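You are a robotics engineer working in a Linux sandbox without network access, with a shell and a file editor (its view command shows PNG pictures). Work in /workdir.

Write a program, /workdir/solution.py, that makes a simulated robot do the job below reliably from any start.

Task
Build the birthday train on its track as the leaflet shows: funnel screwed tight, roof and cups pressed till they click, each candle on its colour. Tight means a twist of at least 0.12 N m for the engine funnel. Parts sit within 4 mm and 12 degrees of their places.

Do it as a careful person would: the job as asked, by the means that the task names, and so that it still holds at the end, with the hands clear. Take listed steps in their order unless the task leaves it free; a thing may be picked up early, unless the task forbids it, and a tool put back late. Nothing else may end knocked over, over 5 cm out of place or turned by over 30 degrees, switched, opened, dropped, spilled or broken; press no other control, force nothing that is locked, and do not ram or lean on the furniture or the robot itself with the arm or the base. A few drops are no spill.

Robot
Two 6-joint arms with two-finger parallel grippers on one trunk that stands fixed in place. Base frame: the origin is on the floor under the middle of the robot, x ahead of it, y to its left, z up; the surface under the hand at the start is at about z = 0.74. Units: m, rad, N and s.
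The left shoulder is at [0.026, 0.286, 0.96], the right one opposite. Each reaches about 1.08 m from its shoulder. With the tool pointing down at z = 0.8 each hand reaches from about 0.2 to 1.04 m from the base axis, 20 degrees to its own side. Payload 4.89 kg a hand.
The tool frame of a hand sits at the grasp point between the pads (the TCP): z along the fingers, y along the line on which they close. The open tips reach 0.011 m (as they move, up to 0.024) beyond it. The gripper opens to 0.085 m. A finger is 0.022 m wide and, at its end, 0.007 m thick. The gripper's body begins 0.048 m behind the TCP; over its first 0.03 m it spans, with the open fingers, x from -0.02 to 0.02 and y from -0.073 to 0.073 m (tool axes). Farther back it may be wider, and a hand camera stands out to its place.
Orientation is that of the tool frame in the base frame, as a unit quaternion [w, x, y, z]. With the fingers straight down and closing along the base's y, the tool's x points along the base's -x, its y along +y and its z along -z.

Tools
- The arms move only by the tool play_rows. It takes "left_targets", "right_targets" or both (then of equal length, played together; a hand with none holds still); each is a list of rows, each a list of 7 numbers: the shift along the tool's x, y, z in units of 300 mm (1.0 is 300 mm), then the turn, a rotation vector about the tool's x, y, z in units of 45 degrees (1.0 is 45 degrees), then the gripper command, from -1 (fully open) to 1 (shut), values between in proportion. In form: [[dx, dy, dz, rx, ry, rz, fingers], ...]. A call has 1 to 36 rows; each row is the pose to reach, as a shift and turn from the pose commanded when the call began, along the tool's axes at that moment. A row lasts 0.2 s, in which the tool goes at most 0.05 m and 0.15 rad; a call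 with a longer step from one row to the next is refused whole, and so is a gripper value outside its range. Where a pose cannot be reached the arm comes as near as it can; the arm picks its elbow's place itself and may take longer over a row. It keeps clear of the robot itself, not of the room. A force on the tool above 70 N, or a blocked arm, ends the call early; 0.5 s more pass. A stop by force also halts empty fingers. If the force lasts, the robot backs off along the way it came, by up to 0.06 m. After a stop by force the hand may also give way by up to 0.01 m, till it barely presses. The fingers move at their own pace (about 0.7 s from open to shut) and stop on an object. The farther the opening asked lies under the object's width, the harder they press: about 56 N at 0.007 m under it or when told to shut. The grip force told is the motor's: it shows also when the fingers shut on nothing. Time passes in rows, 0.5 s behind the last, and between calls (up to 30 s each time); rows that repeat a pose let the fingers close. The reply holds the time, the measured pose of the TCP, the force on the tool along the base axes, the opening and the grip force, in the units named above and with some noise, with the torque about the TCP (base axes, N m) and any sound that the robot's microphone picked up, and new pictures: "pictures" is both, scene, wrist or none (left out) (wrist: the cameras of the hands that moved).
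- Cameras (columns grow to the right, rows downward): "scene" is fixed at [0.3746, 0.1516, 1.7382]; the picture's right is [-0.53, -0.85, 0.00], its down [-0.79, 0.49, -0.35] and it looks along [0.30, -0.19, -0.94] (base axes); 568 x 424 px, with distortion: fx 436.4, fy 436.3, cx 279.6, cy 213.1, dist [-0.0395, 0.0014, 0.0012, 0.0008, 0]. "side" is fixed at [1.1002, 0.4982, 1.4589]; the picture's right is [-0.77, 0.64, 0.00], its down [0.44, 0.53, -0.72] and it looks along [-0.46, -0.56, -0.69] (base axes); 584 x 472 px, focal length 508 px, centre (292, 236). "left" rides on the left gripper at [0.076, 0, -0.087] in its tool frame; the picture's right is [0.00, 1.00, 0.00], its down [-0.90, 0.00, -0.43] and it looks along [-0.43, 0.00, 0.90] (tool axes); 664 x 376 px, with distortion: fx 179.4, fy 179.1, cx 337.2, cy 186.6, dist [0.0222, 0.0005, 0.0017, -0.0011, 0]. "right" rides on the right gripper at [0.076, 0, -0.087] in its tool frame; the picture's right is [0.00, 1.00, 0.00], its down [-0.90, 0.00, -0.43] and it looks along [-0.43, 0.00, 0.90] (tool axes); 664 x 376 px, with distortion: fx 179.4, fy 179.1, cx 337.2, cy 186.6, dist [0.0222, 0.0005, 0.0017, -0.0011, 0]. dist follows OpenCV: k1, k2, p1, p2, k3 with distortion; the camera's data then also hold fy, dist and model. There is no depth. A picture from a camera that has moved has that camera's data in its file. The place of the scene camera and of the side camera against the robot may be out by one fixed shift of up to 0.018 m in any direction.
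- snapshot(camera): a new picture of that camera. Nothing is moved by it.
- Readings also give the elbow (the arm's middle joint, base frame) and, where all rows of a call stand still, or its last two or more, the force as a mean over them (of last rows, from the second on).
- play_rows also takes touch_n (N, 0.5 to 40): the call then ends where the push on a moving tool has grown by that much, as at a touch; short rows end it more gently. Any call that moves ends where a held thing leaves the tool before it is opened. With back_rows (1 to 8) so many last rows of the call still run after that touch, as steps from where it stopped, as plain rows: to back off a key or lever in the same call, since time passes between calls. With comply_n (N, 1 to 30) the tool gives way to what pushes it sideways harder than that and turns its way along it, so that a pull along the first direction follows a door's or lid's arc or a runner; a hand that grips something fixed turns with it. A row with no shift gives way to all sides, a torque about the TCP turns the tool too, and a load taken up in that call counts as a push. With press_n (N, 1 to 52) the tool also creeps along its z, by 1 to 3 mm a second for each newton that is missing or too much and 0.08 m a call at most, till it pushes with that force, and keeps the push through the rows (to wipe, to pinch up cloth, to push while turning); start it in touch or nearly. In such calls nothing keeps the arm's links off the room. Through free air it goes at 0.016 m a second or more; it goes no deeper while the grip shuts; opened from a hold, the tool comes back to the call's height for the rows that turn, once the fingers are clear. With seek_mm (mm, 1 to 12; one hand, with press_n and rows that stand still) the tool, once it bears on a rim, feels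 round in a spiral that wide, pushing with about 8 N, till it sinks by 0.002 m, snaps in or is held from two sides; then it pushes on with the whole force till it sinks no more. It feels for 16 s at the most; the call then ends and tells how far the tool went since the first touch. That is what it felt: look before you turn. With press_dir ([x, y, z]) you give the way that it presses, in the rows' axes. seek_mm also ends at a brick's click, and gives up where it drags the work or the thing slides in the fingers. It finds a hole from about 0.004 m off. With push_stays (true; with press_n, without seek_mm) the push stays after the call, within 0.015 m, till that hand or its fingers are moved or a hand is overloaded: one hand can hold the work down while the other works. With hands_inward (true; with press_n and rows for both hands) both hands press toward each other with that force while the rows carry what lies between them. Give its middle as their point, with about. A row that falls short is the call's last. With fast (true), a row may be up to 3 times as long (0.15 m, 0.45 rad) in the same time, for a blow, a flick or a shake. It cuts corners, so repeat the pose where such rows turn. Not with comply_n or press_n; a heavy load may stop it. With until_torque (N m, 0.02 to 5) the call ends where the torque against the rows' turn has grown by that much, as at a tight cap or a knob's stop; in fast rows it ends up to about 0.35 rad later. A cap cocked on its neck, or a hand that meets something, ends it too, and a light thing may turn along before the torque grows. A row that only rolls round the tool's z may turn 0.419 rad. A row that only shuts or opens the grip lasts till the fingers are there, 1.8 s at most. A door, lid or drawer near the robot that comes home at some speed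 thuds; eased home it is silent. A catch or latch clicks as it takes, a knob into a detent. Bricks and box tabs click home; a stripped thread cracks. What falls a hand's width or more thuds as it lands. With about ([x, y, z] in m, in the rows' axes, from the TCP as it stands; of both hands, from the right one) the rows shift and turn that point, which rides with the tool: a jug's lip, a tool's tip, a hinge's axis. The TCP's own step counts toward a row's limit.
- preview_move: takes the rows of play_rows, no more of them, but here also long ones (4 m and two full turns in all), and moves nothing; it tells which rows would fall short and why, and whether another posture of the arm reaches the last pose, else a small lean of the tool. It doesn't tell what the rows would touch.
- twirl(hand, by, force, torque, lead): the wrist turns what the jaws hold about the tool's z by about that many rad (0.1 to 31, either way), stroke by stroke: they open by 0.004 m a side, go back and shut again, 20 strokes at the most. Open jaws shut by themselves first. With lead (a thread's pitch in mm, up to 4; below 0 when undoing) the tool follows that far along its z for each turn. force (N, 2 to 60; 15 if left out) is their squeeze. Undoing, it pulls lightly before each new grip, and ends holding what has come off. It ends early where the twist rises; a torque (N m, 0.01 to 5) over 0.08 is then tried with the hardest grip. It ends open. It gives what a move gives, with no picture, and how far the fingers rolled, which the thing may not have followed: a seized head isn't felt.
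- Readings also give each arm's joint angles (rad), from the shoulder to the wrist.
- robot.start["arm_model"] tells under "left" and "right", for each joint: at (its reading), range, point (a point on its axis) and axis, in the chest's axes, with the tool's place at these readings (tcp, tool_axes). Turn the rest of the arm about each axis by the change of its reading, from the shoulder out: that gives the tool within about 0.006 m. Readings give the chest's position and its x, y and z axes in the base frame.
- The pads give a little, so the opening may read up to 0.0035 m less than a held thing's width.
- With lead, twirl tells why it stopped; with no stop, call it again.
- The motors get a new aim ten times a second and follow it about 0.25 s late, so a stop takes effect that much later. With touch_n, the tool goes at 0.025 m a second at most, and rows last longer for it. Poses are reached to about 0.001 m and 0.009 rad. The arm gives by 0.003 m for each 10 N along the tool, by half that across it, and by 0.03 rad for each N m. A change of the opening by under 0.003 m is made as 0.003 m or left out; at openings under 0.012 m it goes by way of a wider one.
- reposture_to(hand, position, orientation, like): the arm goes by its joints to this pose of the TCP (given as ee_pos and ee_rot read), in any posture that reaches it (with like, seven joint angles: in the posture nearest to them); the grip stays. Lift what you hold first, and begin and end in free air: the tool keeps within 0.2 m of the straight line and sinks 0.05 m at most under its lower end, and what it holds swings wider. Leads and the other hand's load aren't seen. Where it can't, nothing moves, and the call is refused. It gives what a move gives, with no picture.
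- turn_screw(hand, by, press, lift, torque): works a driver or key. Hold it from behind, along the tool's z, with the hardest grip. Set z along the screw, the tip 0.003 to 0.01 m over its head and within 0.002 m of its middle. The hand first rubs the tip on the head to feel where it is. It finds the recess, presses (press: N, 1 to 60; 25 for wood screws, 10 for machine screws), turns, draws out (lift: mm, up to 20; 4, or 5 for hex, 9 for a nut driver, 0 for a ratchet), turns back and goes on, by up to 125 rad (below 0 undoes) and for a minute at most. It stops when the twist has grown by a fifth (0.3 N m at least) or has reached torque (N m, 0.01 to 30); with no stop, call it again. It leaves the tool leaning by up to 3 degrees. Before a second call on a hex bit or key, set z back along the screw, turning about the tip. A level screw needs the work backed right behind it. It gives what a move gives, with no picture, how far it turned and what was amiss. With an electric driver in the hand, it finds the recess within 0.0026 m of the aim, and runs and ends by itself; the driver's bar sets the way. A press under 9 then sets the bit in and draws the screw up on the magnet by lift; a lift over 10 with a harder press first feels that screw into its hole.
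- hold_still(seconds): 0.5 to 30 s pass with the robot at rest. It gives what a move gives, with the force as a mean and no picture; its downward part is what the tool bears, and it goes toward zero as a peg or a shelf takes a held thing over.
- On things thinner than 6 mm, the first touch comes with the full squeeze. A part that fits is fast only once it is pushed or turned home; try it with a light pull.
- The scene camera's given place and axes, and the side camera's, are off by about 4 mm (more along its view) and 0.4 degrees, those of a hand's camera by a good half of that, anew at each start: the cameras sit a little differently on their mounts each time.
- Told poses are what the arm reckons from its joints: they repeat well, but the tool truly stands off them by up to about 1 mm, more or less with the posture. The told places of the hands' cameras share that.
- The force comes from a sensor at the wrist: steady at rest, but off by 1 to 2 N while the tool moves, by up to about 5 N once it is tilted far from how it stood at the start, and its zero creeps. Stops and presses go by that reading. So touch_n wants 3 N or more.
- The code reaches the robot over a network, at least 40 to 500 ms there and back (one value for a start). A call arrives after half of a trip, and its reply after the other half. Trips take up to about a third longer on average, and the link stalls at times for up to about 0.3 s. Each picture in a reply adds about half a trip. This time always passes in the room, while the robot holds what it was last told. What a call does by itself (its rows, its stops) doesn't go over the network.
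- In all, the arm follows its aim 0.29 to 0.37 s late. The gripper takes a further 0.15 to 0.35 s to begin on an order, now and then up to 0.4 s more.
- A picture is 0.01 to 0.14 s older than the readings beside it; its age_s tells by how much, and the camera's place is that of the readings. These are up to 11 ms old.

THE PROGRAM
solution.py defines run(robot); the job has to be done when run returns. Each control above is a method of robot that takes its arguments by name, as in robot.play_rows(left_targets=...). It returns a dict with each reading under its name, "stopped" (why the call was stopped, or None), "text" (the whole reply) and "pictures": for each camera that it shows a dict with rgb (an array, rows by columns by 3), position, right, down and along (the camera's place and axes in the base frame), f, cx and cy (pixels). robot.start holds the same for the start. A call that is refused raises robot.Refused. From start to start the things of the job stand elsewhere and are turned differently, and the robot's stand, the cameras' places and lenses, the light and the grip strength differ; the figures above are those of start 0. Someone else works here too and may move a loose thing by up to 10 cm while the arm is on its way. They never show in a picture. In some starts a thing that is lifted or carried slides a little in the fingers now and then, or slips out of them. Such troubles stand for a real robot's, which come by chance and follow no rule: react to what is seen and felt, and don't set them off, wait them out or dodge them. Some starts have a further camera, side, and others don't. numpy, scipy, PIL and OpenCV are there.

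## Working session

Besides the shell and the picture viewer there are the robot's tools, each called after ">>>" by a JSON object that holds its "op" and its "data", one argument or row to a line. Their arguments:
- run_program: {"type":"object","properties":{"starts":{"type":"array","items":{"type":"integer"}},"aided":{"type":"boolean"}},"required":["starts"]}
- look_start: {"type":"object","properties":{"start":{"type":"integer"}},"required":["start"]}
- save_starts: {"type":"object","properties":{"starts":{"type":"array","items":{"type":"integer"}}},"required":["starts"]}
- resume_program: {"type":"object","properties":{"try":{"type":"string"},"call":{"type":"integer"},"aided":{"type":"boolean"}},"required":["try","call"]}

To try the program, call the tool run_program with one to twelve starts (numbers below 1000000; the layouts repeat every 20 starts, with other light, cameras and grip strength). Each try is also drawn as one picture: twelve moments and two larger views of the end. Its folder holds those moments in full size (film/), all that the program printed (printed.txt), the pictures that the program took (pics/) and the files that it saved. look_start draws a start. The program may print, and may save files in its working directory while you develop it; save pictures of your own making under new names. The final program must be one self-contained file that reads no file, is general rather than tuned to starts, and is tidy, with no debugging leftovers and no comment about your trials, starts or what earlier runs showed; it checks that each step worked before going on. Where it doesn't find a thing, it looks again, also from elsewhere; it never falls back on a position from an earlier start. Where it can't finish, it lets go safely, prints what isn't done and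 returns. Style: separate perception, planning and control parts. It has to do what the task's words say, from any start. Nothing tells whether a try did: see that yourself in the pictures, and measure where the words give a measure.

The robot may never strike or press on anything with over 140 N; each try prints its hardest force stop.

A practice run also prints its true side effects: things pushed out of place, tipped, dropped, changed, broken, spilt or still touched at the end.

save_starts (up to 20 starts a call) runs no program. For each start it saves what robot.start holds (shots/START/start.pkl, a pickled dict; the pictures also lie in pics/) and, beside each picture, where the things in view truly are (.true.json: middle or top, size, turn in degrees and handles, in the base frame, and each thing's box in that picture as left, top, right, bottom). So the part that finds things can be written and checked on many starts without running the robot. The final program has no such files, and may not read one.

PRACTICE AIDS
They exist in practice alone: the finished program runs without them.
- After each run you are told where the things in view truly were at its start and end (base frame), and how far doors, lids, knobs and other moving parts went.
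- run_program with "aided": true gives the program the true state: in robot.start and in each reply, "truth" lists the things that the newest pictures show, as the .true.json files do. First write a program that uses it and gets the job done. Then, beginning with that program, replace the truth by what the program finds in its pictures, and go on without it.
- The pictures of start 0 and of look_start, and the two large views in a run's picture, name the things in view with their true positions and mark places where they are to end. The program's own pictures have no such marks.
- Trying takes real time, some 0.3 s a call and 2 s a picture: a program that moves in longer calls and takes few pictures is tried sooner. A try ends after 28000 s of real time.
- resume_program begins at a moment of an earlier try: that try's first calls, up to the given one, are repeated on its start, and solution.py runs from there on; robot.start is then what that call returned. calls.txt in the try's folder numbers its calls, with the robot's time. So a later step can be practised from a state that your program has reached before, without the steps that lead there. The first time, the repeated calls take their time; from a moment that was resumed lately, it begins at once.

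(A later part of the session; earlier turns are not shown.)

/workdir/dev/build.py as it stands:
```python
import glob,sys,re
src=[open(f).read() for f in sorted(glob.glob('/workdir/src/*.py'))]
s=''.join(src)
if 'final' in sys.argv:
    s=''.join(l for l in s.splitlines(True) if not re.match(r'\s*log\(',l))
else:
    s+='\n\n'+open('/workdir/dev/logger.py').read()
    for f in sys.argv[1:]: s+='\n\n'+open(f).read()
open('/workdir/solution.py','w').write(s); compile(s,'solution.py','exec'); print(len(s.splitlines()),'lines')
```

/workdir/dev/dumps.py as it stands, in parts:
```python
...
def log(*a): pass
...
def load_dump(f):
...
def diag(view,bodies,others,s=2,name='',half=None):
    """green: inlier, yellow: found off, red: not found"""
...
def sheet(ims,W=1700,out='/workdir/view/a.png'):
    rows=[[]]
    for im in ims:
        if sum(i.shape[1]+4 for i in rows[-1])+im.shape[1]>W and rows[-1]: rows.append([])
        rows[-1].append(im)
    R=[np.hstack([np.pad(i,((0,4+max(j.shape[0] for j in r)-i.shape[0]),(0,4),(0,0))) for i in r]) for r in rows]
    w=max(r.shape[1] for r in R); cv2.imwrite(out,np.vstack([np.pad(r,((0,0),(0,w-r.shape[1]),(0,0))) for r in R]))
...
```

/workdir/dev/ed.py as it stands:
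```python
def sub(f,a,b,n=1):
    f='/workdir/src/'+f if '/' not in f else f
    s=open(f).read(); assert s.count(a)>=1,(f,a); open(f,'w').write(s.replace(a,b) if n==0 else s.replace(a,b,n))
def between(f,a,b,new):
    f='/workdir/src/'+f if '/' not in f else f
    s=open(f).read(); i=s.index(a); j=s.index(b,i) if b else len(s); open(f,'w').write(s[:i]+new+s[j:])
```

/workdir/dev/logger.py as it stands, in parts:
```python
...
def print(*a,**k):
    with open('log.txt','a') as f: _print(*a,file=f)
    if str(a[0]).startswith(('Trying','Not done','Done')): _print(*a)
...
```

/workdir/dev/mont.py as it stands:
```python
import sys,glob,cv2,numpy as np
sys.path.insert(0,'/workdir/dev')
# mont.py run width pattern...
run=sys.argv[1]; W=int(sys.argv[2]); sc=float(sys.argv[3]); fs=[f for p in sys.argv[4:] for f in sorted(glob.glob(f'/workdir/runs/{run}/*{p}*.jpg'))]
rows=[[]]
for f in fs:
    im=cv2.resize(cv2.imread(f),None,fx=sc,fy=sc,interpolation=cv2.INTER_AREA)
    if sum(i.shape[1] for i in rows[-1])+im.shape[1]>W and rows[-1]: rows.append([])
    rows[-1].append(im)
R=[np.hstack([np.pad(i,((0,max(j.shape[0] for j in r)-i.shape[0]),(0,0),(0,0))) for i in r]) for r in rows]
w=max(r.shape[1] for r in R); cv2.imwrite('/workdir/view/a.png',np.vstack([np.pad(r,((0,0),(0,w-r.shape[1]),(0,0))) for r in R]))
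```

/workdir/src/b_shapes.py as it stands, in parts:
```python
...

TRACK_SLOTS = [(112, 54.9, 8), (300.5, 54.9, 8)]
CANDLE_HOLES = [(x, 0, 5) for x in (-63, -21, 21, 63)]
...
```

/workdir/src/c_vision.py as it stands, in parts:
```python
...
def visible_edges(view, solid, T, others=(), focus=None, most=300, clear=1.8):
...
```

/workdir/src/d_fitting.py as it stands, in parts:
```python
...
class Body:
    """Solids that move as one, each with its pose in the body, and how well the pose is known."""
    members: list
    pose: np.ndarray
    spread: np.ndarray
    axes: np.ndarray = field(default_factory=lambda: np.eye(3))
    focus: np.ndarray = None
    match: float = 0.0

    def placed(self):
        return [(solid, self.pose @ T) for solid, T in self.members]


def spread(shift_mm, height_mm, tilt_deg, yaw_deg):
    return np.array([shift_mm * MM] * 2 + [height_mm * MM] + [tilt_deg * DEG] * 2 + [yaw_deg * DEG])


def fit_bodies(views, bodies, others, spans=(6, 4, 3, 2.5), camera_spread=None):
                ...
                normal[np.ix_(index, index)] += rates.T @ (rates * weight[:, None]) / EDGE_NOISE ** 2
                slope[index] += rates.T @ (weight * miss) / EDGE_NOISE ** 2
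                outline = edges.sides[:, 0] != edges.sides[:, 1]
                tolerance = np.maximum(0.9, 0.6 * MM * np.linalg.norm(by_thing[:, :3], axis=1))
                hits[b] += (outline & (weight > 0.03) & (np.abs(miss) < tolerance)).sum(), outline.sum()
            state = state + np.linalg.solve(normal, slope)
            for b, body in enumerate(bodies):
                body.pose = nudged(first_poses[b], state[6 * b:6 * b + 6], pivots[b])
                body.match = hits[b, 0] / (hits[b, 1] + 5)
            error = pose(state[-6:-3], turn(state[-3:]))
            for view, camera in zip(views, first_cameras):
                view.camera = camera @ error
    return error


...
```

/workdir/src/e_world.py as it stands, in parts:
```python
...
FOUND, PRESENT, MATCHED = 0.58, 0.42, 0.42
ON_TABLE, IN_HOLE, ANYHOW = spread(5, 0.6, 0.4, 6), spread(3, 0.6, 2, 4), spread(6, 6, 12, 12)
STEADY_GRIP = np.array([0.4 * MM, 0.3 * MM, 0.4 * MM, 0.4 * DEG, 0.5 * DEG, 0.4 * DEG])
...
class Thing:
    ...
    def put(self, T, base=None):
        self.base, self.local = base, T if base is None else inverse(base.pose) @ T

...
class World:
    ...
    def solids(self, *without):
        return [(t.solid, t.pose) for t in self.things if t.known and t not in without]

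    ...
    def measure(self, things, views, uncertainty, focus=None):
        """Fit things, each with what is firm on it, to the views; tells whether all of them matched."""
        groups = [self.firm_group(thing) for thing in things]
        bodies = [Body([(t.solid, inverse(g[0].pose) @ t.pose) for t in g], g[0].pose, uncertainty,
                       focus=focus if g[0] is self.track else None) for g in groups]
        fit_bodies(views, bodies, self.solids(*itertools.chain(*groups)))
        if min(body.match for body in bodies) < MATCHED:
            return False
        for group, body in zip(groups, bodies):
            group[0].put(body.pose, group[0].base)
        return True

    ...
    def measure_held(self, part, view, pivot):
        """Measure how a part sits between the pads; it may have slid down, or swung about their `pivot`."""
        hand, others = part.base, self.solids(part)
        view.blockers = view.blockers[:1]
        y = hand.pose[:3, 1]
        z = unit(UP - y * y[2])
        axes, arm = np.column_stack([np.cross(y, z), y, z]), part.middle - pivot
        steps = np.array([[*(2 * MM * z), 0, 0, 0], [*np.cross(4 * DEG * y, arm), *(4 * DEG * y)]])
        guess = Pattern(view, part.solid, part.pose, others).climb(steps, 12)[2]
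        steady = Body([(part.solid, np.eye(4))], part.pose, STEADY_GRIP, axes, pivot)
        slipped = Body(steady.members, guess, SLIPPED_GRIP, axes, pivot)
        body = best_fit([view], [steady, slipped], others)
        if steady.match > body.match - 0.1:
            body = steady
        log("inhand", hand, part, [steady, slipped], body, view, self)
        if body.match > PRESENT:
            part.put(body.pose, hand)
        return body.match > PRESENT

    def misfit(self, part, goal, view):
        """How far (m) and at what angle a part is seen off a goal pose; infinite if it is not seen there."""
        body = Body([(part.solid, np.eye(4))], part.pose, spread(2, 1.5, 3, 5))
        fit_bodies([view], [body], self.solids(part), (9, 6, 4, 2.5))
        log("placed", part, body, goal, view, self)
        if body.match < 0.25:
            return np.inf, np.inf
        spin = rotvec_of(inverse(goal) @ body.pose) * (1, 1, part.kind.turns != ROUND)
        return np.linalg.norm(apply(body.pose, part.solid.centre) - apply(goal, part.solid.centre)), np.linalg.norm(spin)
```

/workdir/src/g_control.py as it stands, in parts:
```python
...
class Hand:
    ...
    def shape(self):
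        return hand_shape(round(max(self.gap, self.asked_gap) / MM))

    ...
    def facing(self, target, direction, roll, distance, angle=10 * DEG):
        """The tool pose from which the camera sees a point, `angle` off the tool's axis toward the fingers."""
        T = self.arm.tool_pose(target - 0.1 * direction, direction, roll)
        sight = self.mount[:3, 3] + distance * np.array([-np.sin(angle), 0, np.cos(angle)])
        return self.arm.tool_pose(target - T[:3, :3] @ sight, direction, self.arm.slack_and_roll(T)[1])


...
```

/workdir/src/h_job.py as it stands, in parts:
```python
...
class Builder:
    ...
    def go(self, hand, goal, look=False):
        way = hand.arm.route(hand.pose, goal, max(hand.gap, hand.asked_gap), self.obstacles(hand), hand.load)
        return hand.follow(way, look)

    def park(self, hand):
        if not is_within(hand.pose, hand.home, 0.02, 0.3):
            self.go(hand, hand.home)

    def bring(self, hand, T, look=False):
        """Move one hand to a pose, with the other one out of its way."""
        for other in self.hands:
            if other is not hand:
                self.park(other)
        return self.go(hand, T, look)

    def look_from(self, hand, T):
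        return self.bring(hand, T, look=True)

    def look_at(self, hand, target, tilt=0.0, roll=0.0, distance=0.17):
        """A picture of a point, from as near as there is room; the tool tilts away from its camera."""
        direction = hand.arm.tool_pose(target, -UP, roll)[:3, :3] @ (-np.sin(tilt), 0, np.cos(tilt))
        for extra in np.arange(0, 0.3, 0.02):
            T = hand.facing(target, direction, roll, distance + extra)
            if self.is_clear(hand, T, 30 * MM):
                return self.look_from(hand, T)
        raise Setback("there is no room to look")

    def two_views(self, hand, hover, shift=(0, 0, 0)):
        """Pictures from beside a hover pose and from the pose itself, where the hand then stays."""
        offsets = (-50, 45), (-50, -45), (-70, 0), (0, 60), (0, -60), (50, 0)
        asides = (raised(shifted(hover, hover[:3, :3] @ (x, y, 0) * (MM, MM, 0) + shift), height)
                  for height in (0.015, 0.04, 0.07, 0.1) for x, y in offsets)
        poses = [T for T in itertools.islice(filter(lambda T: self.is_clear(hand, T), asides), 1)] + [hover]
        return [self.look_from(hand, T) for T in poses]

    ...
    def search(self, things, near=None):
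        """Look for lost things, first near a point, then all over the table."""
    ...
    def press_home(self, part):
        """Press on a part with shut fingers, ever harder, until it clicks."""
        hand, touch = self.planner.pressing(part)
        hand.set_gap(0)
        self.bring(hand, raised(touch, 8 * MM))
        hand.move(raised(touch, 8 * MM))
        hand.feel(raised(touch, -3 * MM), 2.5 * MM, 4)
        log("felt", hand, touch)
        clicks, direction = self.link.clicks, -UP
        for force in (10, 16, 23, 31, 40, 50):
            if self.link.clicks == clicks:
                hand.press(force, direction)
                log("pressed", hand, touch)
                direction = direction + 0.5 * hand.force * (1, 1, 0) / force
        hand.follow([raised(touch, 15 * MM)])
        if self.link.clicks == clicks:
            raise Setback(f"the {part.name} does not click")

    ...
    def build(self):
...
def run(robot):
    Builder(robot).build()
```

>>> {"op": "resume_program", "data": {
  "try": "013_start1",
  "call": 232
}}

```text
start 1: the program ran to its end; ended at 796 s after 81 calls; force stops 0; side effects: none; picture: runs/014_start1/film.png
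truly, at the start (base frame, m): train track middle [0.747, -0.058, 0.759], turned -92.0 degrees; engine chassis middle [0.582, 0.35, 0.774], turned 98.0 degrees; engine boiler middle [0.81, 0.443, 0.758], turned -57.0 degrees; engine cab middle [0.647, 0.138, 0.76], turned -67.0 degrees; train wagon middle [0.582, -0.055, 0.754], turned 66.0 degrees; birthday candle middle [0.611, -0.379, 0.78], turned -86.0 degrees; train wagon middle [0.439, 0.125, 0.754], turned -47.0 degrees; birthday candle middle [0.527, -0.385, 0.78], turned -86.0 degrees; train wagon middle [0.638, -0.181, 0.754], turned -95.0 degrees; birthday candle middle [0.653, -0.376, 0.78], turned -86.0 degrees; train wagon middle [0.619, 0.065, 0.754], turned 1.0 degrees; birthday candle middle [0.569, -0.382, 0.78], turned -86.0 degrees; sun figure middle [0.786, 0.343, 0.791], turned -92.0 degrees; number figure middle [0.784, 0.278, 0.791], turned -92.0 degrees; engine funnel middle [0.408, -0.046, 0.754], turned 77.0 degrees; cab roof middle [0.409, 0.283, 0.747], turned 176.0 degrees
truly, at the end (base frame, m): train track middle [0.747, -0.058, 0.759], turned -91.0 degrees; engine chassis middle [0.736, 0.106, 0.785], turned -90.0 degrees; engine boiler middle [0.736, 0.125, 0.791], turned -91.0 degrees; engine cab middle [0.736, 0.074, 0.793], turned -91.0 degrees; train wagon middle [0.733, 0.003, 0.765], turned -93.0 degrees; birthday candle middle [0.733, 0.003, 0.807], turned -58.0 degrees; train wagon middle [0.73, -0.077, 0.765], turned -91.0 degrees; birthday candle middle [0.729, -0.077, 0.807], turned -70.0 degrees; train wagon middle [0.728, -0.158, 0.765], turned -90.0 degrees; birthday candle middle [0.728, -0.158, 0.807], turned -79.0 degrees; train wagon middle [0.727, -0.237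, 0.765], turned -92.0 degrees; birthday candle middle [0.727, -0.238, 0.807], turned -77.0 degrees; sun figure middle [0.789, 0.054, 0.797], turned 89.0 degrees; number figure middle [0.784, -0.131, 0.797], turned -92.0 degrees; engine funnel middle [0.736, 0.127, 0.817], turned 84.0 degrees; cab roof middle [0.736, 0.073, 0.821], turned 180.0 degrees
```

```bash
cd /workdir && cut -c1-170 runs/014_start1/log.txt | tail -30
```

```text
  felt (-0.50 0.17 -0.02)(0.26 0.01 -0.06) F (-0.5 -0.2 0.9) M [0.01, -0.15, 0.0] gap 12.0 stopped in row 11 (right hand): touch
  placed m0.69(-0.23 -0.31 -0.02)(-0.54 -0.60 0.02)
  t 676.7 cpu 4 call 258
-- yellow candle seen True *m0.57(0.56 -0.39 -0.07)(-0.14 0.83 -0.05) (0.652 -0.377 0.744)
  grip right y tilt 1 gap 12.0 F (-0.8 -0.1 0.5) N 39.9 
  inhand *m0.75(-0.22 -0.02 -0.12)(0.07 -0.12 0.00) m0.31(-1.78 -0.38 24.10)(0.46 -9.45 -0.04) gap 12.0
  target True m0.80(-0.52 -0.47 0.55)(0.10 -0.18 0.23)
  felt (0.23 0.12 -1.02)(-0.06 0.26 -0.04) F (-0.6 -0.3 1.4) M [0.05, -0.13, 0.0] gap 12.0 stopped in row 11 (right hand): touch
  placed m0.76(-0.15 0.22 0.19)(-0.07 0.15 0.06)
  t 703.7 cpu 6 call 271
-- purple candle seen True *m0.67(-1.27 -1.31 -0.14)(0.10 -0.31 -0.11) (0.570 -0.382 0.745)
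  grip right y tilt 1 gap 11.5 F (-0.7 -0.3 0.4) N 39.7 
  inhand *m0.62(0.15 0.07 0.09)(0.02 0.06 0.00) m0.17(-3.49 0.03 24.48)(-0.03 -11.73 0.00) gap 11.5
  target True m0.66(0.42 0.27 0.26)(-0.00 -0.06 0.29)
  felt (-0.45 -0.34 0.03)(-0.14 -0.23 0.06) F (-0.2 0.0 1.4) M [0.05, -0.12, 0.0] gap 11.5 stopped in row 11 (right hand): touch
  placed m0.47(-0.28 -1.48 -0.04)(-0.92 -0.27 -0.00)
  t 730.4 cpu 7 call 284
-- number seen True *m0.74(-0.97 1.94 0.18)(-0.01 0.39 2.41) m0.57 (0.784 0.273 0.745)
  grip left y tilt 10 gap 8.0 F (0.5 0.0 -0.4) N 54.9 
  inhand *m0.72(-0.07 0.10 -0.10)(-0.06 -0.06 0.02) m0.41(-3.97 -0.24 13.46)(0.27 -2.81 0.03) gap 8.0
  target True m0.70(3.56 0.55 0.22)(0.00 0.14 -0.44)
  felt (-0.34 -0.36 3.08)(0.01 -0.01 0.08) F (0.7 0.2 0.1) M [-0.08, 0.06, 0.0] gap 8.0 stopped in row 11 (left hand): touch
  placed m0.81(1.32 -0.72 0.47)(-0.93 -1.31 -1.06)
  t 759.6 cpu 9 call 298
-- sun seen True *m0.91(3.15 0.39 -0.40)(-0.65 -2.06 3.68) (0.790 0.343 0.744)
  grip left y tilt 2 gap 8.0 F (0.0 0.3 0.2) N 54.9 
  inhand *m0.72(-0.25 0.00 -0.19)(0.11 -0.09 0.02) m0.49(-1.43 -0.11 8.10)(0.20 -3.07 -0.01) gap 8.0
  target True m0.75(-0.40 1.30 -0.44)(-0.03 -0.05 0.07)
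  felt (-0.04 0.20 2.36)(0.07 0.00 -0.11) F (0.4 0.0 0.8) M [0.02, 0.02, 0.02] gap 8.0 stopped in row 12 (left hand): touch
  placed m0.98(1.07 -0.85 0.86)(-0.23 -1.11 0.25)
```

View /workdir/runs/014_start1/film.png

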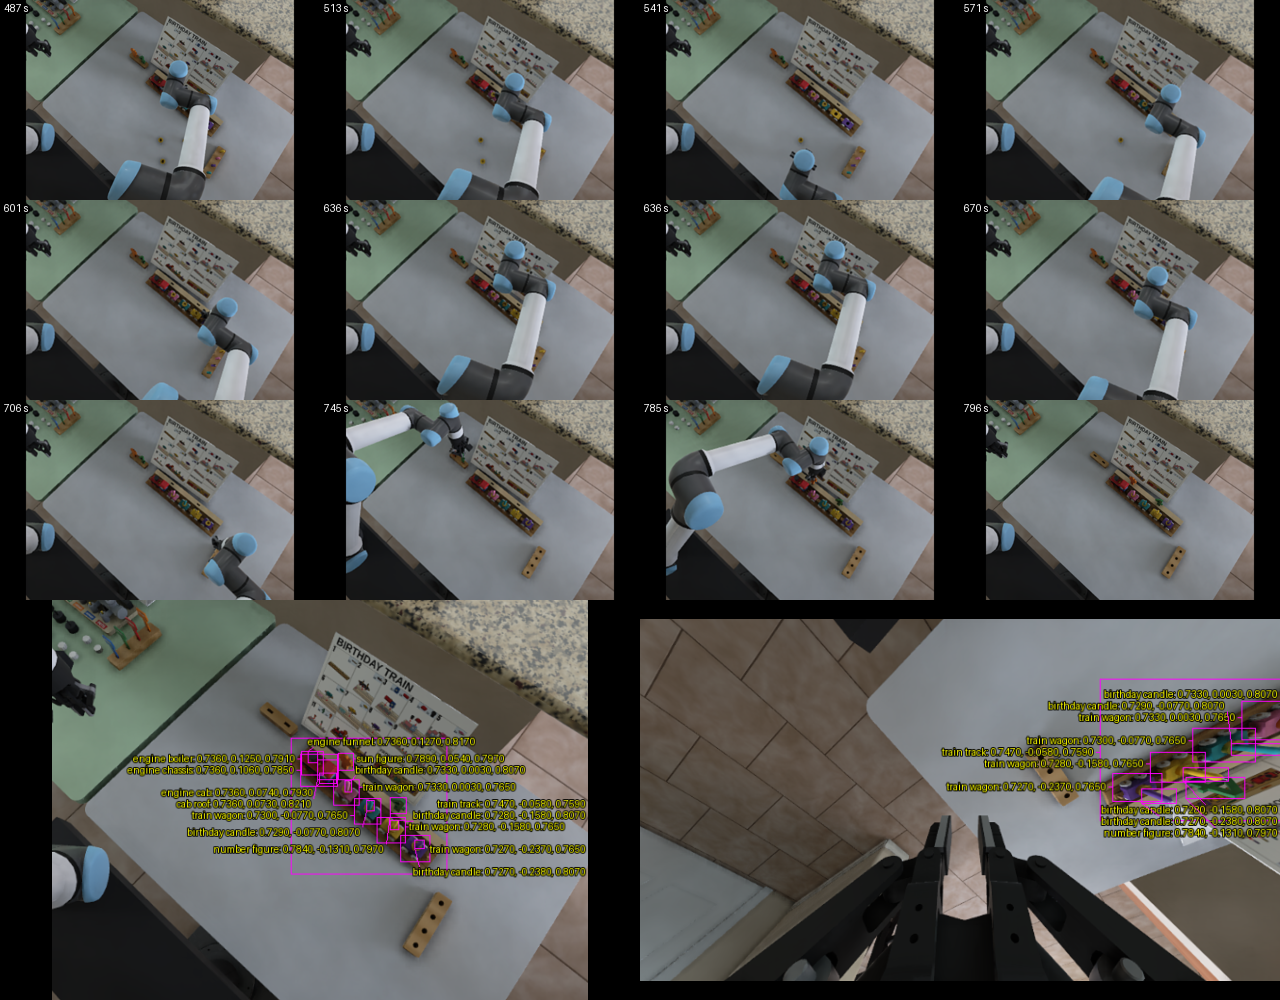

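```bash
cd /workdir && python - <<'E'
exec(open('/workdir/dev/ed.py').read())
sub('b_shapes.py','[(112, 54.9, 8), (300.5, 54.9, 8)]','[(112, 54.9, 11), (300.5, 54.9, 11)]')
sub('h_job.py','''    Builder(robot).build()''','''    try:
        Builder(robot).build()
    except Setback as setback:
        print(f"Not done: {setback}")''')
E
python dev/build.py
```

```text
1921 lines
```

>>> {"op": "run_program", "data": {
  "starts": [0,2,3,4,5,6]
}}

```text
start 0: the program ran to its end; ended at 45 s after 12 calls; force stops 0; side effects: none; picture: runs/015_start0/film.png
truly, at the start (base frame, m): train track middle [0.796, -0.083, 0.759], turned -90.0 degrees; engine chassis middle [0.678, 0.132, 0.774], turned -94.0 degrees; engine boiler middle [0.654, 0.27, 0.758], turned 8.0 degrees; engine cab middle [0.954, 0.198, 0.76], turned 92.0 degrees; train wagon middle [0.674, -0.013, 0.754], turned -90.0 degrees; birthday candle middle [0.732, -0.428, 0.78], turned -69.0 degrees; train wagon middle [0.537, 0.048, 0.754], turned 8.0 degrees; birthday candle middle [0.654, -0.458, 0.78], turned -69.0 degrees; train wagon middle [0.614, -0.282, 0.754], turned -38.0 degrees; birthday candle middle [0.772, -0.413, 0.78], turned -69.0 degrees; train wagon middle [0.4, 0.024, 0.754], turned -27.0 degrees; birthday candle middle [0.693, -0.443, 0.78], turned -69.0 degrees; sun figure middle [0.83, 0.306, 0.791], turned -74.0 degrees; number figure middle [0.849, 0.244, 0.791], turned -74.0 degrees; engine funnel middle [0.503, -0.171, 0.754], turned -68.0 degrees; cab roof middle [0.665, 0.345, 0.747], turned 149.0 degrees
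truly, at the end (base frame, m): train track middle [0.796, -0.083, 0.759], turned -90.0 degrees; engine chassis middle [0.678, 0.132, 0.774], turned -94.0 degrees; engine boiler middle [0.654, 0.27, 0.758], turned 8.0 degrees; engine cab middle [0.954, 0.198, 0.76], turned 92.0 degrees; train wagon middle [0.674, -0.013, 0.754], turned -90.0 degrees; birthday candle middle [0.732, -0.428, 0.78], turned -69.0 degrees; train wagon middle [0.537, 0.048, 0.754], turned 8.0 degrees; birthday candle middle [0.654, -0.458, 0.78], turned -69.0 degrees; train wagon middle [0.614, -0.282, 0.754], turned -38.0 degrees; birthday candle middle [0.772, -0.413, 0.78], turned -69.0 degrees; train wagon middle [0.4, 0.024, 0.754], turned -27.0 degrees; birthday candle middle [0.693, -0.443, 0.78], turned -69.0 degrees; sun figure middle [0.83, 0.306, 0.791], turned -74.0 degrees; number figure middle [0.849, 0.244, 0.791], turned -74.0 degrees; engine funnel middle [0.503, -0.171, 0.754], turned -68.0 degrees; cab roof middle [0.665, 0.345, 0.747], turned 149.0 degrees
Not done: there is no room to look

start 2: the program ran to its end; ended at 767 s after 327 calls; force stops 0; side effects: none; picture: runs/015_start2/film.png
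truly, at the start (base frame, m): train track middle [0.746, -0.133, 0.759], turned -90.0 degrees; engine chassis middle [0.562, 0.135, 0.774], turned 28.0 degrees; engine boiler middle [0.839, 0.165, 0.758], turned 166.0 degrees; engine cab middle [0.668, 0.231, 0.76], turned -53.0 degrees; train wagon middle [0.454, -0.084, 0.754], turned -88.0 degrees; birthday candle middle [0.714, -0.501, 0.78], turned -91.0 degrees; train wagon middle [0.503, 0.029, 0.754], turned -162.0 degrees; birthday candle middle [0.63, -0.5, 0.78], turned -91.0 degrees; train wagon middle [0.565, -0.41, 0.754], turned -67.0 degrees; birthday candle middle [0.756, -0.502, 0.78], turned -91.0 degrees; train wagon middle [0.558, -0.205, 0.754], turned 79.0 degrees; birthday candle middle [0.672, -0.501, 0.78], turned -91.0 degrees; sun figure middle [0.74, 0.231, 0.791], turned -76.0 degrees; number figure middle [0.755, 0.168, 0.791], turned -76.0 degrees; engine funnel middle [0.672, 0.295, 0.754], turned -165.0 degrees; cab roof middle [0.544, 0.26, 0.747], turned 101.0 degrees
truly, at the end (base frame, m): train track middle [0.746, -0.133, 0.759], turned -90.0 degrees; engine chassis middle [0.73, 0.029, 0.785], turned -90.0 degrees; engine boiler middle [0.73, 0.048, 0.791], turned -90.0 degrees; engine cab middle [0.73, -0.002, 0.793], turned -90.0 degrees; train wagon middle [0.729, -0.072, 0.765], turned -90.0 degrees; birthday candle middle [0.729, -0.073, 0.807], turned -64.0 degrees; train wagon middle [0.729, -0.153, 0.765], turned -89.0 degrees; birthday candle middle [0.729, -0.153, 0.807], turned -50.0 degrees; train wagon middle [0.731, -0.233, 0.765], turned -90.0 degrees; birthday candle middle [0.731, -0.234, 0.807], turned -68.0 degrees; train wagon middle [0.73, -0.312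, 0.765], turned -90.0 degrees; birthday candle middle [0.731, -0.312, 0.807], turned -80.0 degrees; sun figure middle [0.785, -0.02, 0.797], turned -90.0 degrees; number figure middle [0.785, -0.205, 0.797], turned -90.0 degrees; engine funnel middle [0.73, 0.051, 0.817], turned 161.0 degrees; cab roof middle [0.73, -0.003, 0.821], turned 89.0 degrees

start 3: the program ran to its end; ended at 735 s after 330 calls; force stops 0; side effects: none; picture: runs/015_start3/film.png
truly, at the start (base frame, m): train track middle [0.772, -0.082, 0.759], turned -91.0 degrees; engine chassis middle [0.664, 0.348, 0.774], turned 133.0 degrees; engine boiler middle [0.634, -0.073, 0.758], turned 5.0 degrees; engine cab middle [0.433, 0.051, 0.76], turned 146.0 degrees; train wagon middle [0.597, 0.09, 0.754], turned 70.0 degrees; birthday candle middle [0.75, -0.393, 0.78], turned -94.0 degrees; train wagon middle [0.531, -0.074, 0.754], turned 70.0 degrees; birthday candle middle [0.667, -0.387, 0.78], turned -94.0 degrees; train wagon middle [0.61, -0.19, 0.754], turned 10.0 degrees; birthday candle middle [0.792, -0.396, 0.78], turned -94.0 degrees; train wagon middle [0.627, 0.216, 0.754], turned 96.0 degrees; birthday candle middle [0.708, -0.39, 0.78], turned -94.0 degrees; sun figure middle [0.903, 0.174, 0.791], turned -60.0 degrees; number figure middle [0.936, 0.118, 0.791], turned -60.0 degrees; engine funnel middle [0.514, 0.112, 0.754], turned 151.0 degrees; cab roof middle [0.759, 0.228, 0.747], turned -131.0 degrees
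truly, at the end (base frame, m): train track middle [0.772, -0.082, 0.759], turned -91.0 degrees; engine chassis middle [0.759, 0.081, 0.785], turned -91.0 degrees; engine boiler middle [0.759, 0.1, 0.791], turned -91.0 degrees; engine cab middle [0.759, 0.048, 0.793], turned 179.0 degrees; train wagon middle [0.756, -0.021, 0.765], turned -91.0 degrees; birthday candle middle [0.756, -0.021, 0.807], turned -85.0 degrees; train wagon middle [0.755, -0.102, 0.765], turned -91.0 degrees; birthday candle middle [0.755, -0.102, 0.807], turned -70.0 degrees; train wagon middle [0.753, -0.182, 0.765], turned -91.0 degrees; birthday candle middle [0.753, -0.183, 0.807], turned -65.0 degrees; train wagon middle [0.752, -0.262, 0.765], turned -90.0 degrees; birthday candle middle [0.752, -0.262, 0.807], turned -81.0 degrees; sun figure middle [0.813, 0.03, 0.797], turned -91.0 degrees; number figure middle [0.81, -0.155, 0.797], turned -91.0 degrees; engine funnel middle [0.759, 0.102, 0.817], turned 135.0 degrees; cab roof middle [0.758, 0.048, 0.821], turned -91.0 degrees

start 4: the program ran to its end; ended at 690 s after 302 calls; force stops 0; side effects: none; picture: runs/015_start4/film.png
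truly, at the start (base frame, m): train track middle [0.842, 0.02, 0.759], turned -88.0 degrees; engine chassis middle [0.499, 0.122, 0.774], turned 106.0 degrees; engine boiler middle [0.537, 0.33, 0.758], turned 124.0 degrees; engine cab middle [0.58, 0.163, 0.76], turned -73.0 degrees; train wagon middle [0.689, -0.077, 0.754], turned -167.0 degrees; birthday candle middle [0.821, -0.339, 0.78], turned -91.0 degrees; train wagon middle [0.67, 0.162, 0.754], turned -67.0 degrees; birthday candle middle [0.738, -0.338, 0.78], turned -91.0 degrees; train wagon middle [0.498, -0.263, 0.754], turned -9.0 degrees; birthday candle middle [0.863, -0.34, 0.78], turned -91.0 degrees; train wagon middle [0.653, -0.172, 0.754], turned -180.0 degrees; birthday candle middle [0.78, -0.338, 0.78], turned -91.0 degrees; sun figure middle [0.84, 0.421, 0.791], turned -88.0 degrees; number figure middle [0.842, 0.356, 0.791], turned -88.0 degrees; engine funnel middle [0.684, 0.38, 0.754], turned 82.0 degrees; cab roof middle [0.742, 0.461, 0.747], turned -51.0 degrees
truly, at the end (base frame, m): train track middle [0.842, 0.02, 0.759], turned -88.0 degrees; engine chassis middle [0.821, 0.182, 0.785], turned -87.0 degrees; engine boiler middle [0.82, 0.201, 0.791], turned -87.0 degrees; engine cab middle [0.822, 0.15, 0.793], turned -87.0 degrees; train wagon middle [0.825, 0.08, 0.765], turned -88.0 degrees; birthday candle middle [0.825, 0.08, 0.807], turned 178.0 degrees; train wagon middle [0.827, 0.0, 0.765], turned -88.0 degrees; birthday candle middle [0.827, -0.001, 0.807], turned -73.0 degrees; train wagon middle [0.829, -0.08, 0.765], turned -88.0 degrees; birthday candle middle [0.829, -0.08, 0.807], turned -77.0 degrees; train wagon middle [0.832, -0.161, 0.765],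 turned -88.0 degrees; birthday candle middle [0.831, -0.162, 0.807], turned -89.0 degrees; sun figure middle [0.84, 0.421, 0.791], turned -88.0 degrees; number figure middle [0.6, -0.04, 0.786], turned -87.0 degrees; engine funnel middle [0.82, 0.204, 0.817], turned 67.0 degrees; cab roof middle [0.823, 0.15, 0.821], turned -87.0 degrees
Trying again: the number does not sit well in the fingers
Not done: there is no room to look

start 5: the program ran to its end; ended at 796 s after 347 calls; force stops 0; side effects: none; picture: runs/015_start5/film.png
truly, at the start (base frame, m): train track middle [0.788, -0.082, 0.759], turned -87.0 degrees; engine chassis middle [0.565, 0.091, 0.774], turned -166.0 degrees; engine boiler middle [0.714, 0.229, 0.758], turned 110.0 degrees; engine cab middle [0.673, 0.022, 0.76], turned -7.0 degrees; train wagon middle [0.67, -0.143, 0.754], turned -89.0 degrees; birthday candle middle [0.761, -0.462, 0.78], turned -111.0 degrees; train wagon middle [0.469, -0.172, 0.754], turned -89.0 degrees; birthday candle middle [0.683, -0.433, 0.78], turned -111.0 degrees; train wagon middle [0.666, -0.313, 0.754], turned -83.0 degrees; birthday candle middle [0.801, -0.477, 0.78], turned -111.0 degrees; train wagon middle [0.594, -0.017, 0.754], turned -79.0 degrees; birthday candle middle [0.722, -0.448, 0.78], turned -111.0 degrees; sun figure middle [0.966, 0.271, 0.791], turned -129.0 degrees; number figure middle [0.925, 0.221, 0.791], turned -129.0 degrees; engine funnel middle [0.503, -0.094, 0.754], turned 99.0 degrees; cab roof middle [0.753, 0.352, 0.747], turned -172.0 degrees
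truly, at the end (base frame, m): train track middle [0.788, -0.082, 0.759], turned -87.0 degrees; engine chassis middle [0.763, 0.081, 0.785], turned -86.0 degrees; engine boiler middle [0.762, 0.1, 0.791], turned -86.0 degrees; engine cab middle [0.765, 0.049, 0.793], turned 4.0 degrees; train wagon middle [0.768, -0.022, 0.765], turned -88.0 degrees; birthday candle middle [0.768, -0.022, 0.807], turned -79.0 degrees; train wagon middle [0.772, -0.102, 0.765], turned -87.0 degrees; birthday candle middle [0.772, -0.103, 0.807], turned -98.0 degrees; train wagon middle [0.777, -0.182, 0.765], turned -87.0 degrees; birthday candle middle [0.776, -0.182, 0.807], turned -89.0 degrees; train wagon middle [0.78, -0.263, 0.765], turned -87.0 degrees; birthday candle middle [0.78, -0.263, 0.807], turned -96.0 degrees; sun figure middle [0.82, 0.034, 0.797], turned 93.0 degrees; number figure middle [0.831, -0.152, 0.797], turned -87.0 degrees; engine funnel middle [0.762, 0.103, 0.817], turned 111.0 degrees; cab roof middle [0.765, 0.049, 0.821], turned -176.0 degrees

start 6: the program ran to its end; ended at 838 s after 353 calls; force stops 0; side effects: none; picture: runs/015_start6/film.png
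truly, at the start (base frame, m): train track middle [0.896, -0.133, 0.759], turned -90.0 degrees; engine chassis middle [0.652, 0.238, 0.774], turned -137.0 degrees; engine boiler middle [0.888, 0.304, 0.758], turned -25.0 degrees; engine cab middle [0.845, 0.149, 0.76], turned 166.0 degrees; train wagon middle [0.528, -0.106, 0.754], turned 177.0 degrees; birthday candle middle [0.859, -0.434, 0.78], turned -90.0 degrees; train wagon middle [0.75, -0.202, 0.754], turned -58.0 degrees; birthday candle middle [0.775, -0.434, 0.78], turned -90.0 degrees; train wagon middle [0.775, -0.32, 0.754], turned -88.0 degrees; birthday candle middle [0.901, -0.434, 0.78], turned -90.0 degrees; train wagon middle [0.743, 0.007, 0.754], turned -122.0 degrees; birthday candle middle [0.817, -0.434, 0.78], turned -90.0 degrees; sun figure middle [0.933, 0.223, 0.791], turned -92.0 degrees; number figure middle [0.93, 0.159, 0.791], turned -92.0 degrees; engine funnel middle [1.028, 0.22, 0.754], turned -88.0 degrees; cab roof middle [0.614, 0.117, 0.747], turned -110.0 degrees
truly, at the end (base frame, m): train track middle [0.896, -0.133, 0.759], turned -90.0 degrees; engine chassis middle [0.88, 0.031, 0.785], turned -89.0 degrees; engine boiler middle [0.88, 0.05, 0.791], turned -89.0 degrees; engine cab middle [0.881, -0.001, 0.793], turned 1.0 degrees; train wagon middle [0.88, -0.07, 0.765], turned -90.0 degrees; birthday candle middle [0.88, -0.07, 0.807], turned -65.0 degrees; train wagon middle [0.88, -0.151, 0.765], turned -89.0 degrees; birthday candle middle [0.88, -0.15, 0.807], turned -70.0 degrees; train wagon middle [0.881, -0.231, 0.765], turned -90.0 degrees; birthday candle middle [0.881, -0.232, 0.807], turned -90.0 degrees; train wagon middle [0.881, -0.312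, 0.765], turned -90.0 degrees; birthday candle middle [0.881, -0.312, 0.807], turned -89.0 degrees; sun figure middle [0.935, -0.019, 0.797], turned -90.0 degrees; number figure middle [0.935, -0.205, 0.797], turned -90.0 degrees; engine funnel middle [0.88, 0.053, 0.817], turned 166.0 degrees; cab roof middle [0.881, -0.001, 0.821], turned 91.0 degrees
```

```bash
cd /workdir; cat runs/015_start0/log.txt | cut -c1-200; tail -12 runs/015_start4/log.txt | cut -c1-250; grep -h -E "HEARD|STOPOVER|False|search|LEAF" runs/015_start*/log.txt | cut -c1-200; echo; grep -E "inhand m" runs/015_start*/log.txt | cut -c1-200; grep -c sought runs/015_start*/log.txt
```

```text
SURVEY missing []
CAL right pink wagon m0.88(1.59 -2.02 0.03)(0.02 -0.03 -0.02) (-1.59 0.45 0.13) (0.12 -0.06 0.09)
Not done: there is no room to look
  grip right y tilt 1 gap 12.1 F (-0.3 -0.1 0.1) N 32.6 
  inhand *m0.53(0.11 -0.01 -0.02)(0.05 0.22 0.00) m0.24(-3.07 0.05 23.92)(-0.05 -11.15 0.01) gap 12.1
  target True m0.79(-1.09 -0.59 0.21)(-0.06 0.00 0.17)
  felt (0.20 -0.58 -0.12)(-0.18 0.37 -0.24) F (-0.5 -0.8 0.2) M [0.1, -0.11, 0.03] gap 12.1 stopped in row 11 (right hand): touch
  placed m0.78(-0.42 -1.03 0.16)(-0.24 -0.07 0.07)
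  t 661.6 cpu 53 call 289
-- number seen True *m0.59(0.53 2.09 0.07)(-0.72 -0.45 -0.90) m0.48 (0.843 0.351 0.746)
  grip left y tilt 21 gap 7.9 F (-0.3 1.0 -0.7) N 43.7 
  inhand *m0.08(-0.09 -0.02 -0.07)(0.01 0.08 -0.00) m0.00(-13.45 0.00 18.67)(-0.00 -12.39 0.00) gap 7.9
Trying again: the number does not sit well in the fingers
  SETBACK call 298 t 679.6 [('left', 'number', '(0.885 -0.052 0.871)', 0.0079, 0), ('right', None, '(0.420 -0.521 1.070)', 0.0203, 0.02)] 
Not done: there is no room to look
LEAF [('pink', 'teal', 'yellow', 'purple'), ('orange', 'green')] m0.89(-2.33 2.08 2.29)(0.99 -0.12 1.08)
LEAF [('pink', 'teal', 'yellow', 'purple'), ('orange', 'green')] m0.90(-2.24 -0.70 4.22)(1.27 -0.00 0.78)
LEAF [('pink', 'teal', 'yellow', 'purple'), ('orange', 'green')] m0.89(-4.16 -2.08 2.40)(0.93 -0.04 1.12)
LEAF [('pink', 'teal', 'yellow', 'purple'), ('orange', 'green')] m0.88(-2.70 -1.94 1.94)(0.97 -0.24 0.93)
  target False m0.88(-0.22 0.03 -0.30)(0.02 0.07 -0.00) m0.42(0.62 -0.56 -0.11)(-0.03 -0.10 -0.94)
LEAF [('pink', 'teal', 'yellow', 'purple'), ('orange', 'green')] m0.85(-3.72 -0.79 2.09)(0.74 0.02 0.89)
  grip left y tilt 20 gap 25.6 F (-0.2 1.0 0.6) N 43.5 STOPOVER
  grip left y tilt 10 gap 8.1 F (-0.9 0.1 1.6) N 50.1 STOPOVER

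runs/015_start0/log.txt:0
runs/015_start2/log.txt:3
runs/015_start3/log.txt:5
runs/015_start4/log.txt:0
runs/015_start5/log.txt:3
runs/015_start6/log.txt:4
```

```bash
cd /workdir && python dev/mont.py 015_start4 1700 1 number && cp view/a.png view/b.png && python dev/mont.py 015_start6 1700 0.7 'pick_sun' 'inhand_sun' placed_sun && python - <<'E'
import cv2,numpy as np
a,b=cv2.imread('/workdir/view/b.png'),cv2.imread('/workdir/view/a.png'); w=max(a.shape[1],b.shape[1])
cv2.imwrite('/workdir/view/a.png',np.vstack([np.pad(i,((0,0),(0,w-i.shape[1]),(0,0))) for i in(a,b)]))
E
```

```text
(no output)
```

View /workdir/view/a.png

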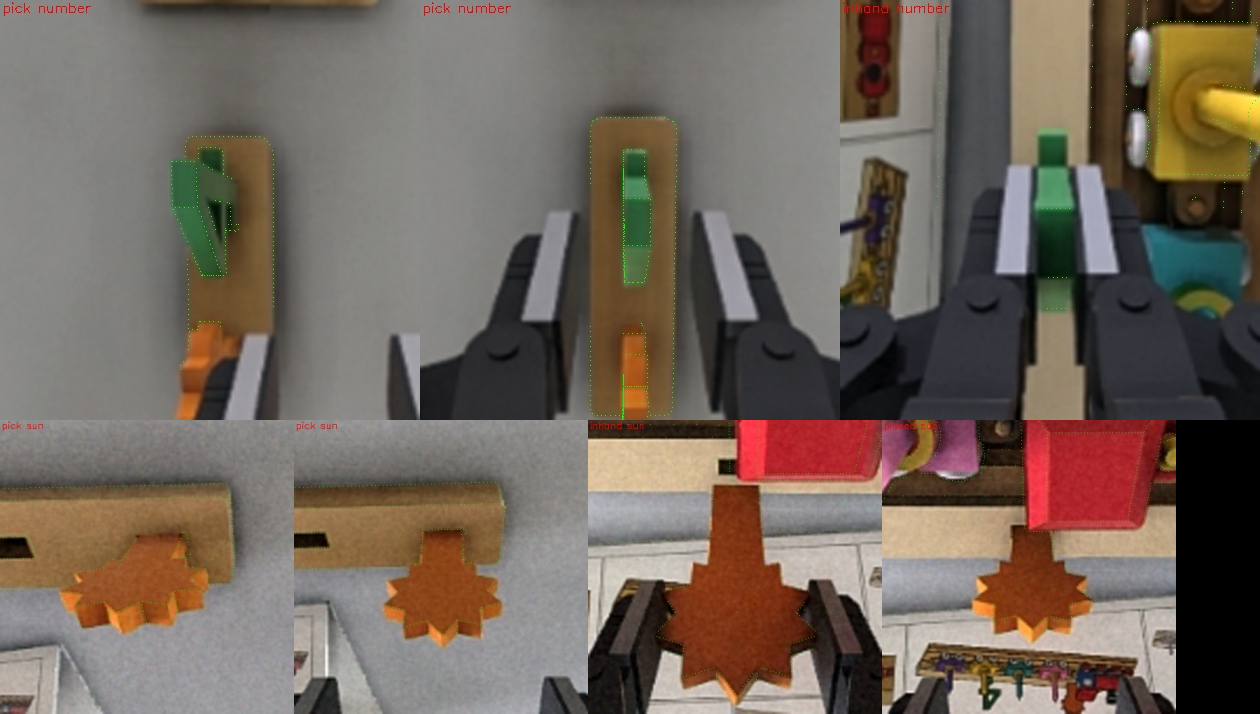

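```bash
cd /workdir && cat > dev/q5.py <<'E'
exec(open('/workdir/dev/dumps.py').read())
ims=[]
for r in (2,3,4,5):
  for f in sorted(glob.glob(f'runs/015_start{r}/d*inhand*'))[-2:]:
    w,N,views,held=load_dump(f); t=held; v=views[0]; v.blockers=v.blockers[:1]
    if t.name not in('sun','number'): continue
    b=Body([(t.solid,np.eye(4))],t.pose,STEADY_GRIP,v.tool[:3,:3]); e=visible_edges(v,t.solid,t.pose,w.solids(t)); print(f,t.name,len(e.points),(e.sides[:,0]!=e.sides[:,1]).sum(),len(visible_edges(v,t.solid,t.pose).points))
    im=diag(v,[b],w.solids(t),5); ims.append(im[:600,:400])
sheet(ims)
E
export OMP_NUM_THREADS=1; python dev/q5.py; cat > dev/stat.py <<'E'
import sys,re,glob,collections,numpy as np
S=collections.defaultdict(list)
for f in [f for p in sys.argv[1:] for f in sorted(glob.glob(f'/workdir/runs/{p}*/log.txt'))]:
    part=None
    for l in open(f):
        m=re.match(r'-- (.*) seen',l)
        if m: part=m.group(1).split()[-1] if not m.group(1).startswith('cup') else 'cup'; S[part,'pick'].append(float(re.search(r'\*m([\d.]+)',l).group(1)))
        elif l.startswith('  inhand'): S[part,'inhand'].append(float(re.search(r'\*m([\d.]+)',l).group(1)))
        elif l.startswith('  target'): S[part,'target'].append(min(map(float,re.findall(r' m([\d.]+)',l))))
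        elif l.startswith('  placed'): S[part,'placed'].append(float(re.search(r'm([\d.]+)',l).group(1)))
        elif 'heard: snap' in l: S[part,'snapF'].append(float(re.search(r'F \(\S+ \S+ (\S+)\)',l).group(1)))
        elif l.startswith('  sought'): S[part,'sought'].append(float(re.search(r'\(\S+ \S+ (\S+?)\)',l).group(1)))
for p in dict.fromkeys(k[0] for k in S):
    print(f'{p:8s}',' | '.join(f'{k[1]} n{len(v)} {min(v):.2f} {np.median(v):.2f} {max(v):.2f}' for k,v in S.items() if k[0]==p))
E
python dev/stat.py 015
```

```text
runs/015_start2/d073_inhand_308.pkl number 104 84 109
runs/015_start2/d077_inhand_321.pkl sun 137 80 137
runs/015_start3/d072_inhand_308.pkl number 36 23 36
runs/015_start3/d076_inhand_324.pkl sun 129 73 133
runs/015_start4/d072_inhand_298.pkl number 31 19 31
runs/015_start5/d078_inhand_323.pkl number 53 41 58
runs/015_start5/d082_inhand_341.pkl sun 115 70 115
chassis  pick n5 0.80 0.85 0.87 | inhand n5 0.80 0.86 0.88 | target n5 0.88 0.93 0.95 | placed n5 0.75 0.79 0.80
cab      pick n5 0.89 0.90 0.93 | inhand n5 0.87 0.89 0.91 | target n5 0.77 0.81 0.85 | placed n5 0.81 0.83 0.89
boiler   pick n5 0.77 0.84 0.88 | inhand n5 0.75 0.77 0.78 | target n5 0.63 0.76 0.84 | placed n5 0.66 0.79 0.80
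funnel   pick n6 0.85 0.88 0.92 | inhand n6 0.64 0.71 0.91 | target n5 0.67 0.72 0.78 | placed n6 0.71 0.78 0.93
roof     pick n5 0.81 0.90 0.91 | inhand n5 0.76 0.79 0.82 | target n5 0.68 0.69 0.74 | sought n2 0.91 1.34 1.78 | placed n5 0.58 0.71 0.75 | snapF n5 14.80 23.70 30.40
wagon    pick n20 0.78 0.86 0.92 | inhand n21 0.63 0.79 0.88 | target n21 0.42 0.78 0.92 | placed n20 0.69 0.78 0.95
cup      pick n21 0.59 0.81 0.88 | inhand n20 0.63 0.74 0.86 | target n20 0.61 0.84 0.96 | sought n9 0.11 1.24 6.85 | placed n20 0.59 0.69 0.87 | snapF n20 22.10 31.55 41.90
candle   pick n20 0.58 0.82 0.92 | inhand n20 0.44 0.69 0.85 | target n20 0.66 0.79 0.85 | placed n20 0.44 0.76 0.86
number   pick n8 0.59 0.79 0.95 | inhand n7 0.08 0.74 0.84 | target n5 0.69 0.72 0.82 | placed n6 0.81 0.93 0.96 | sought n4 -0.70 5.83 13.30
sun      pick n4 0.93 0.94 0.96 | inhand n4 0.46 0.73 0.83 | target n4 0.71 0.77 0.82 | placed n4 0.83 0.92 0.97
```

View /workdir/view/a.png

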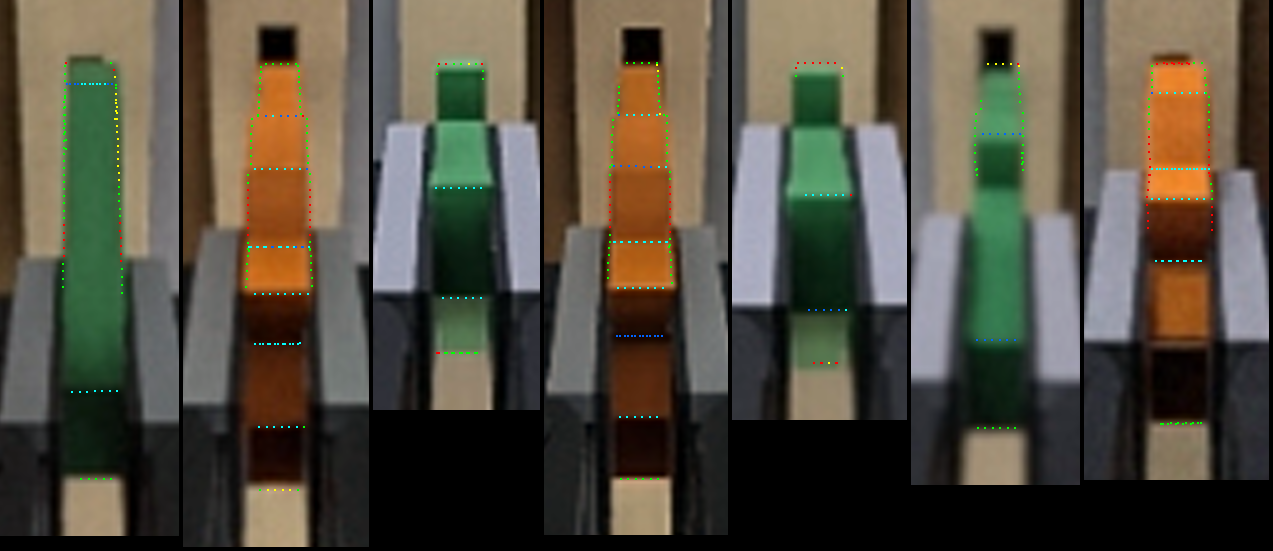

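```bash
cd /workdir && python - <<'E'
exec(open('/workdir/dev/ed.py').read())
sub('d_fitting.py','''    match: float = 0.0

''','''    confirmed: int = 0
    expected: int = 0

    @property
    def match(self):
        """The share of its outline that the views confirm."""
        return self.confirmed / (self.expected + 5)

    @property
    def is_refuted(self):
        """Whether the views speak against it; what they hardly show is not refuted."""
        return self.confirmed < 0.4 * (self.expected - 25)

''')
sub('d_fitting.py','''                body.match = hits[b, 0] / (hits[b, 1] + 5)
''','''                body.confirmed, body.expected = hits[b]
''')
sub('e_world.py','''        if min(body.match for body in bodies) < MATCHED:
''','''        if bodies[0].match < MATCHED or any(body.is_refuted for body in bodies):
''')
sub('e_world.py','''        if body.match > PRESENT:
            part.put(body.pose, hand)
        return body.match > PRESENT
''','''        if not body.is_refuted:
            part.put(body.pose, hand)
        return not body.is_refuted
''')
sub('e_world.py','if steady.match > body.match - 0.1:','if steady.match > body.match - 0.1 or body.match < MATCHED:')
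sub('e_world.py','if body.match < 0.25:','if body.is_refuted:')
sub('e_world.py','spread(3, 0.6, 2, 4)','spread(3, 0.6, 0.3, 4)')
between('h_job.py','    def bring(','    def look_from(','''    def make_room(self, hand):
        for other in self.hands:
            if other is not hand:
                self.park(other)

    def bring(self, hand, T, look=False):
        """Move one hand to a pose, with the other one out of its way."""
        self.make_room(hand)
        return self.go(hand, T, look)

''')
sub('h_job.py','''        for extra in np.arange(0, 0.3, 0.02):
            T = hand.facing(target, direction, roll, distance + extra)
''','''        self.make_room(hand)
        for extra, back in sorted(itertools.product(np.arange(0, 0.3, 0.02), np.arange(0, 0.2, 0.04)), key=sum):
            T = hand.facing(target - (back, 0, 0), direction, roll, distance + extra)
''')
sub('h_job.py','''        offsets = (-50, 45)''','''        self.make_room(hand)
        offsets = (-50, 45)''')
sub('h_job.py','(10, 16, 23, 31, 40, 50)','(12, 20, 28, 36, 44, 52)')
E
python dev/build.py
```

```text
1937 lines
```

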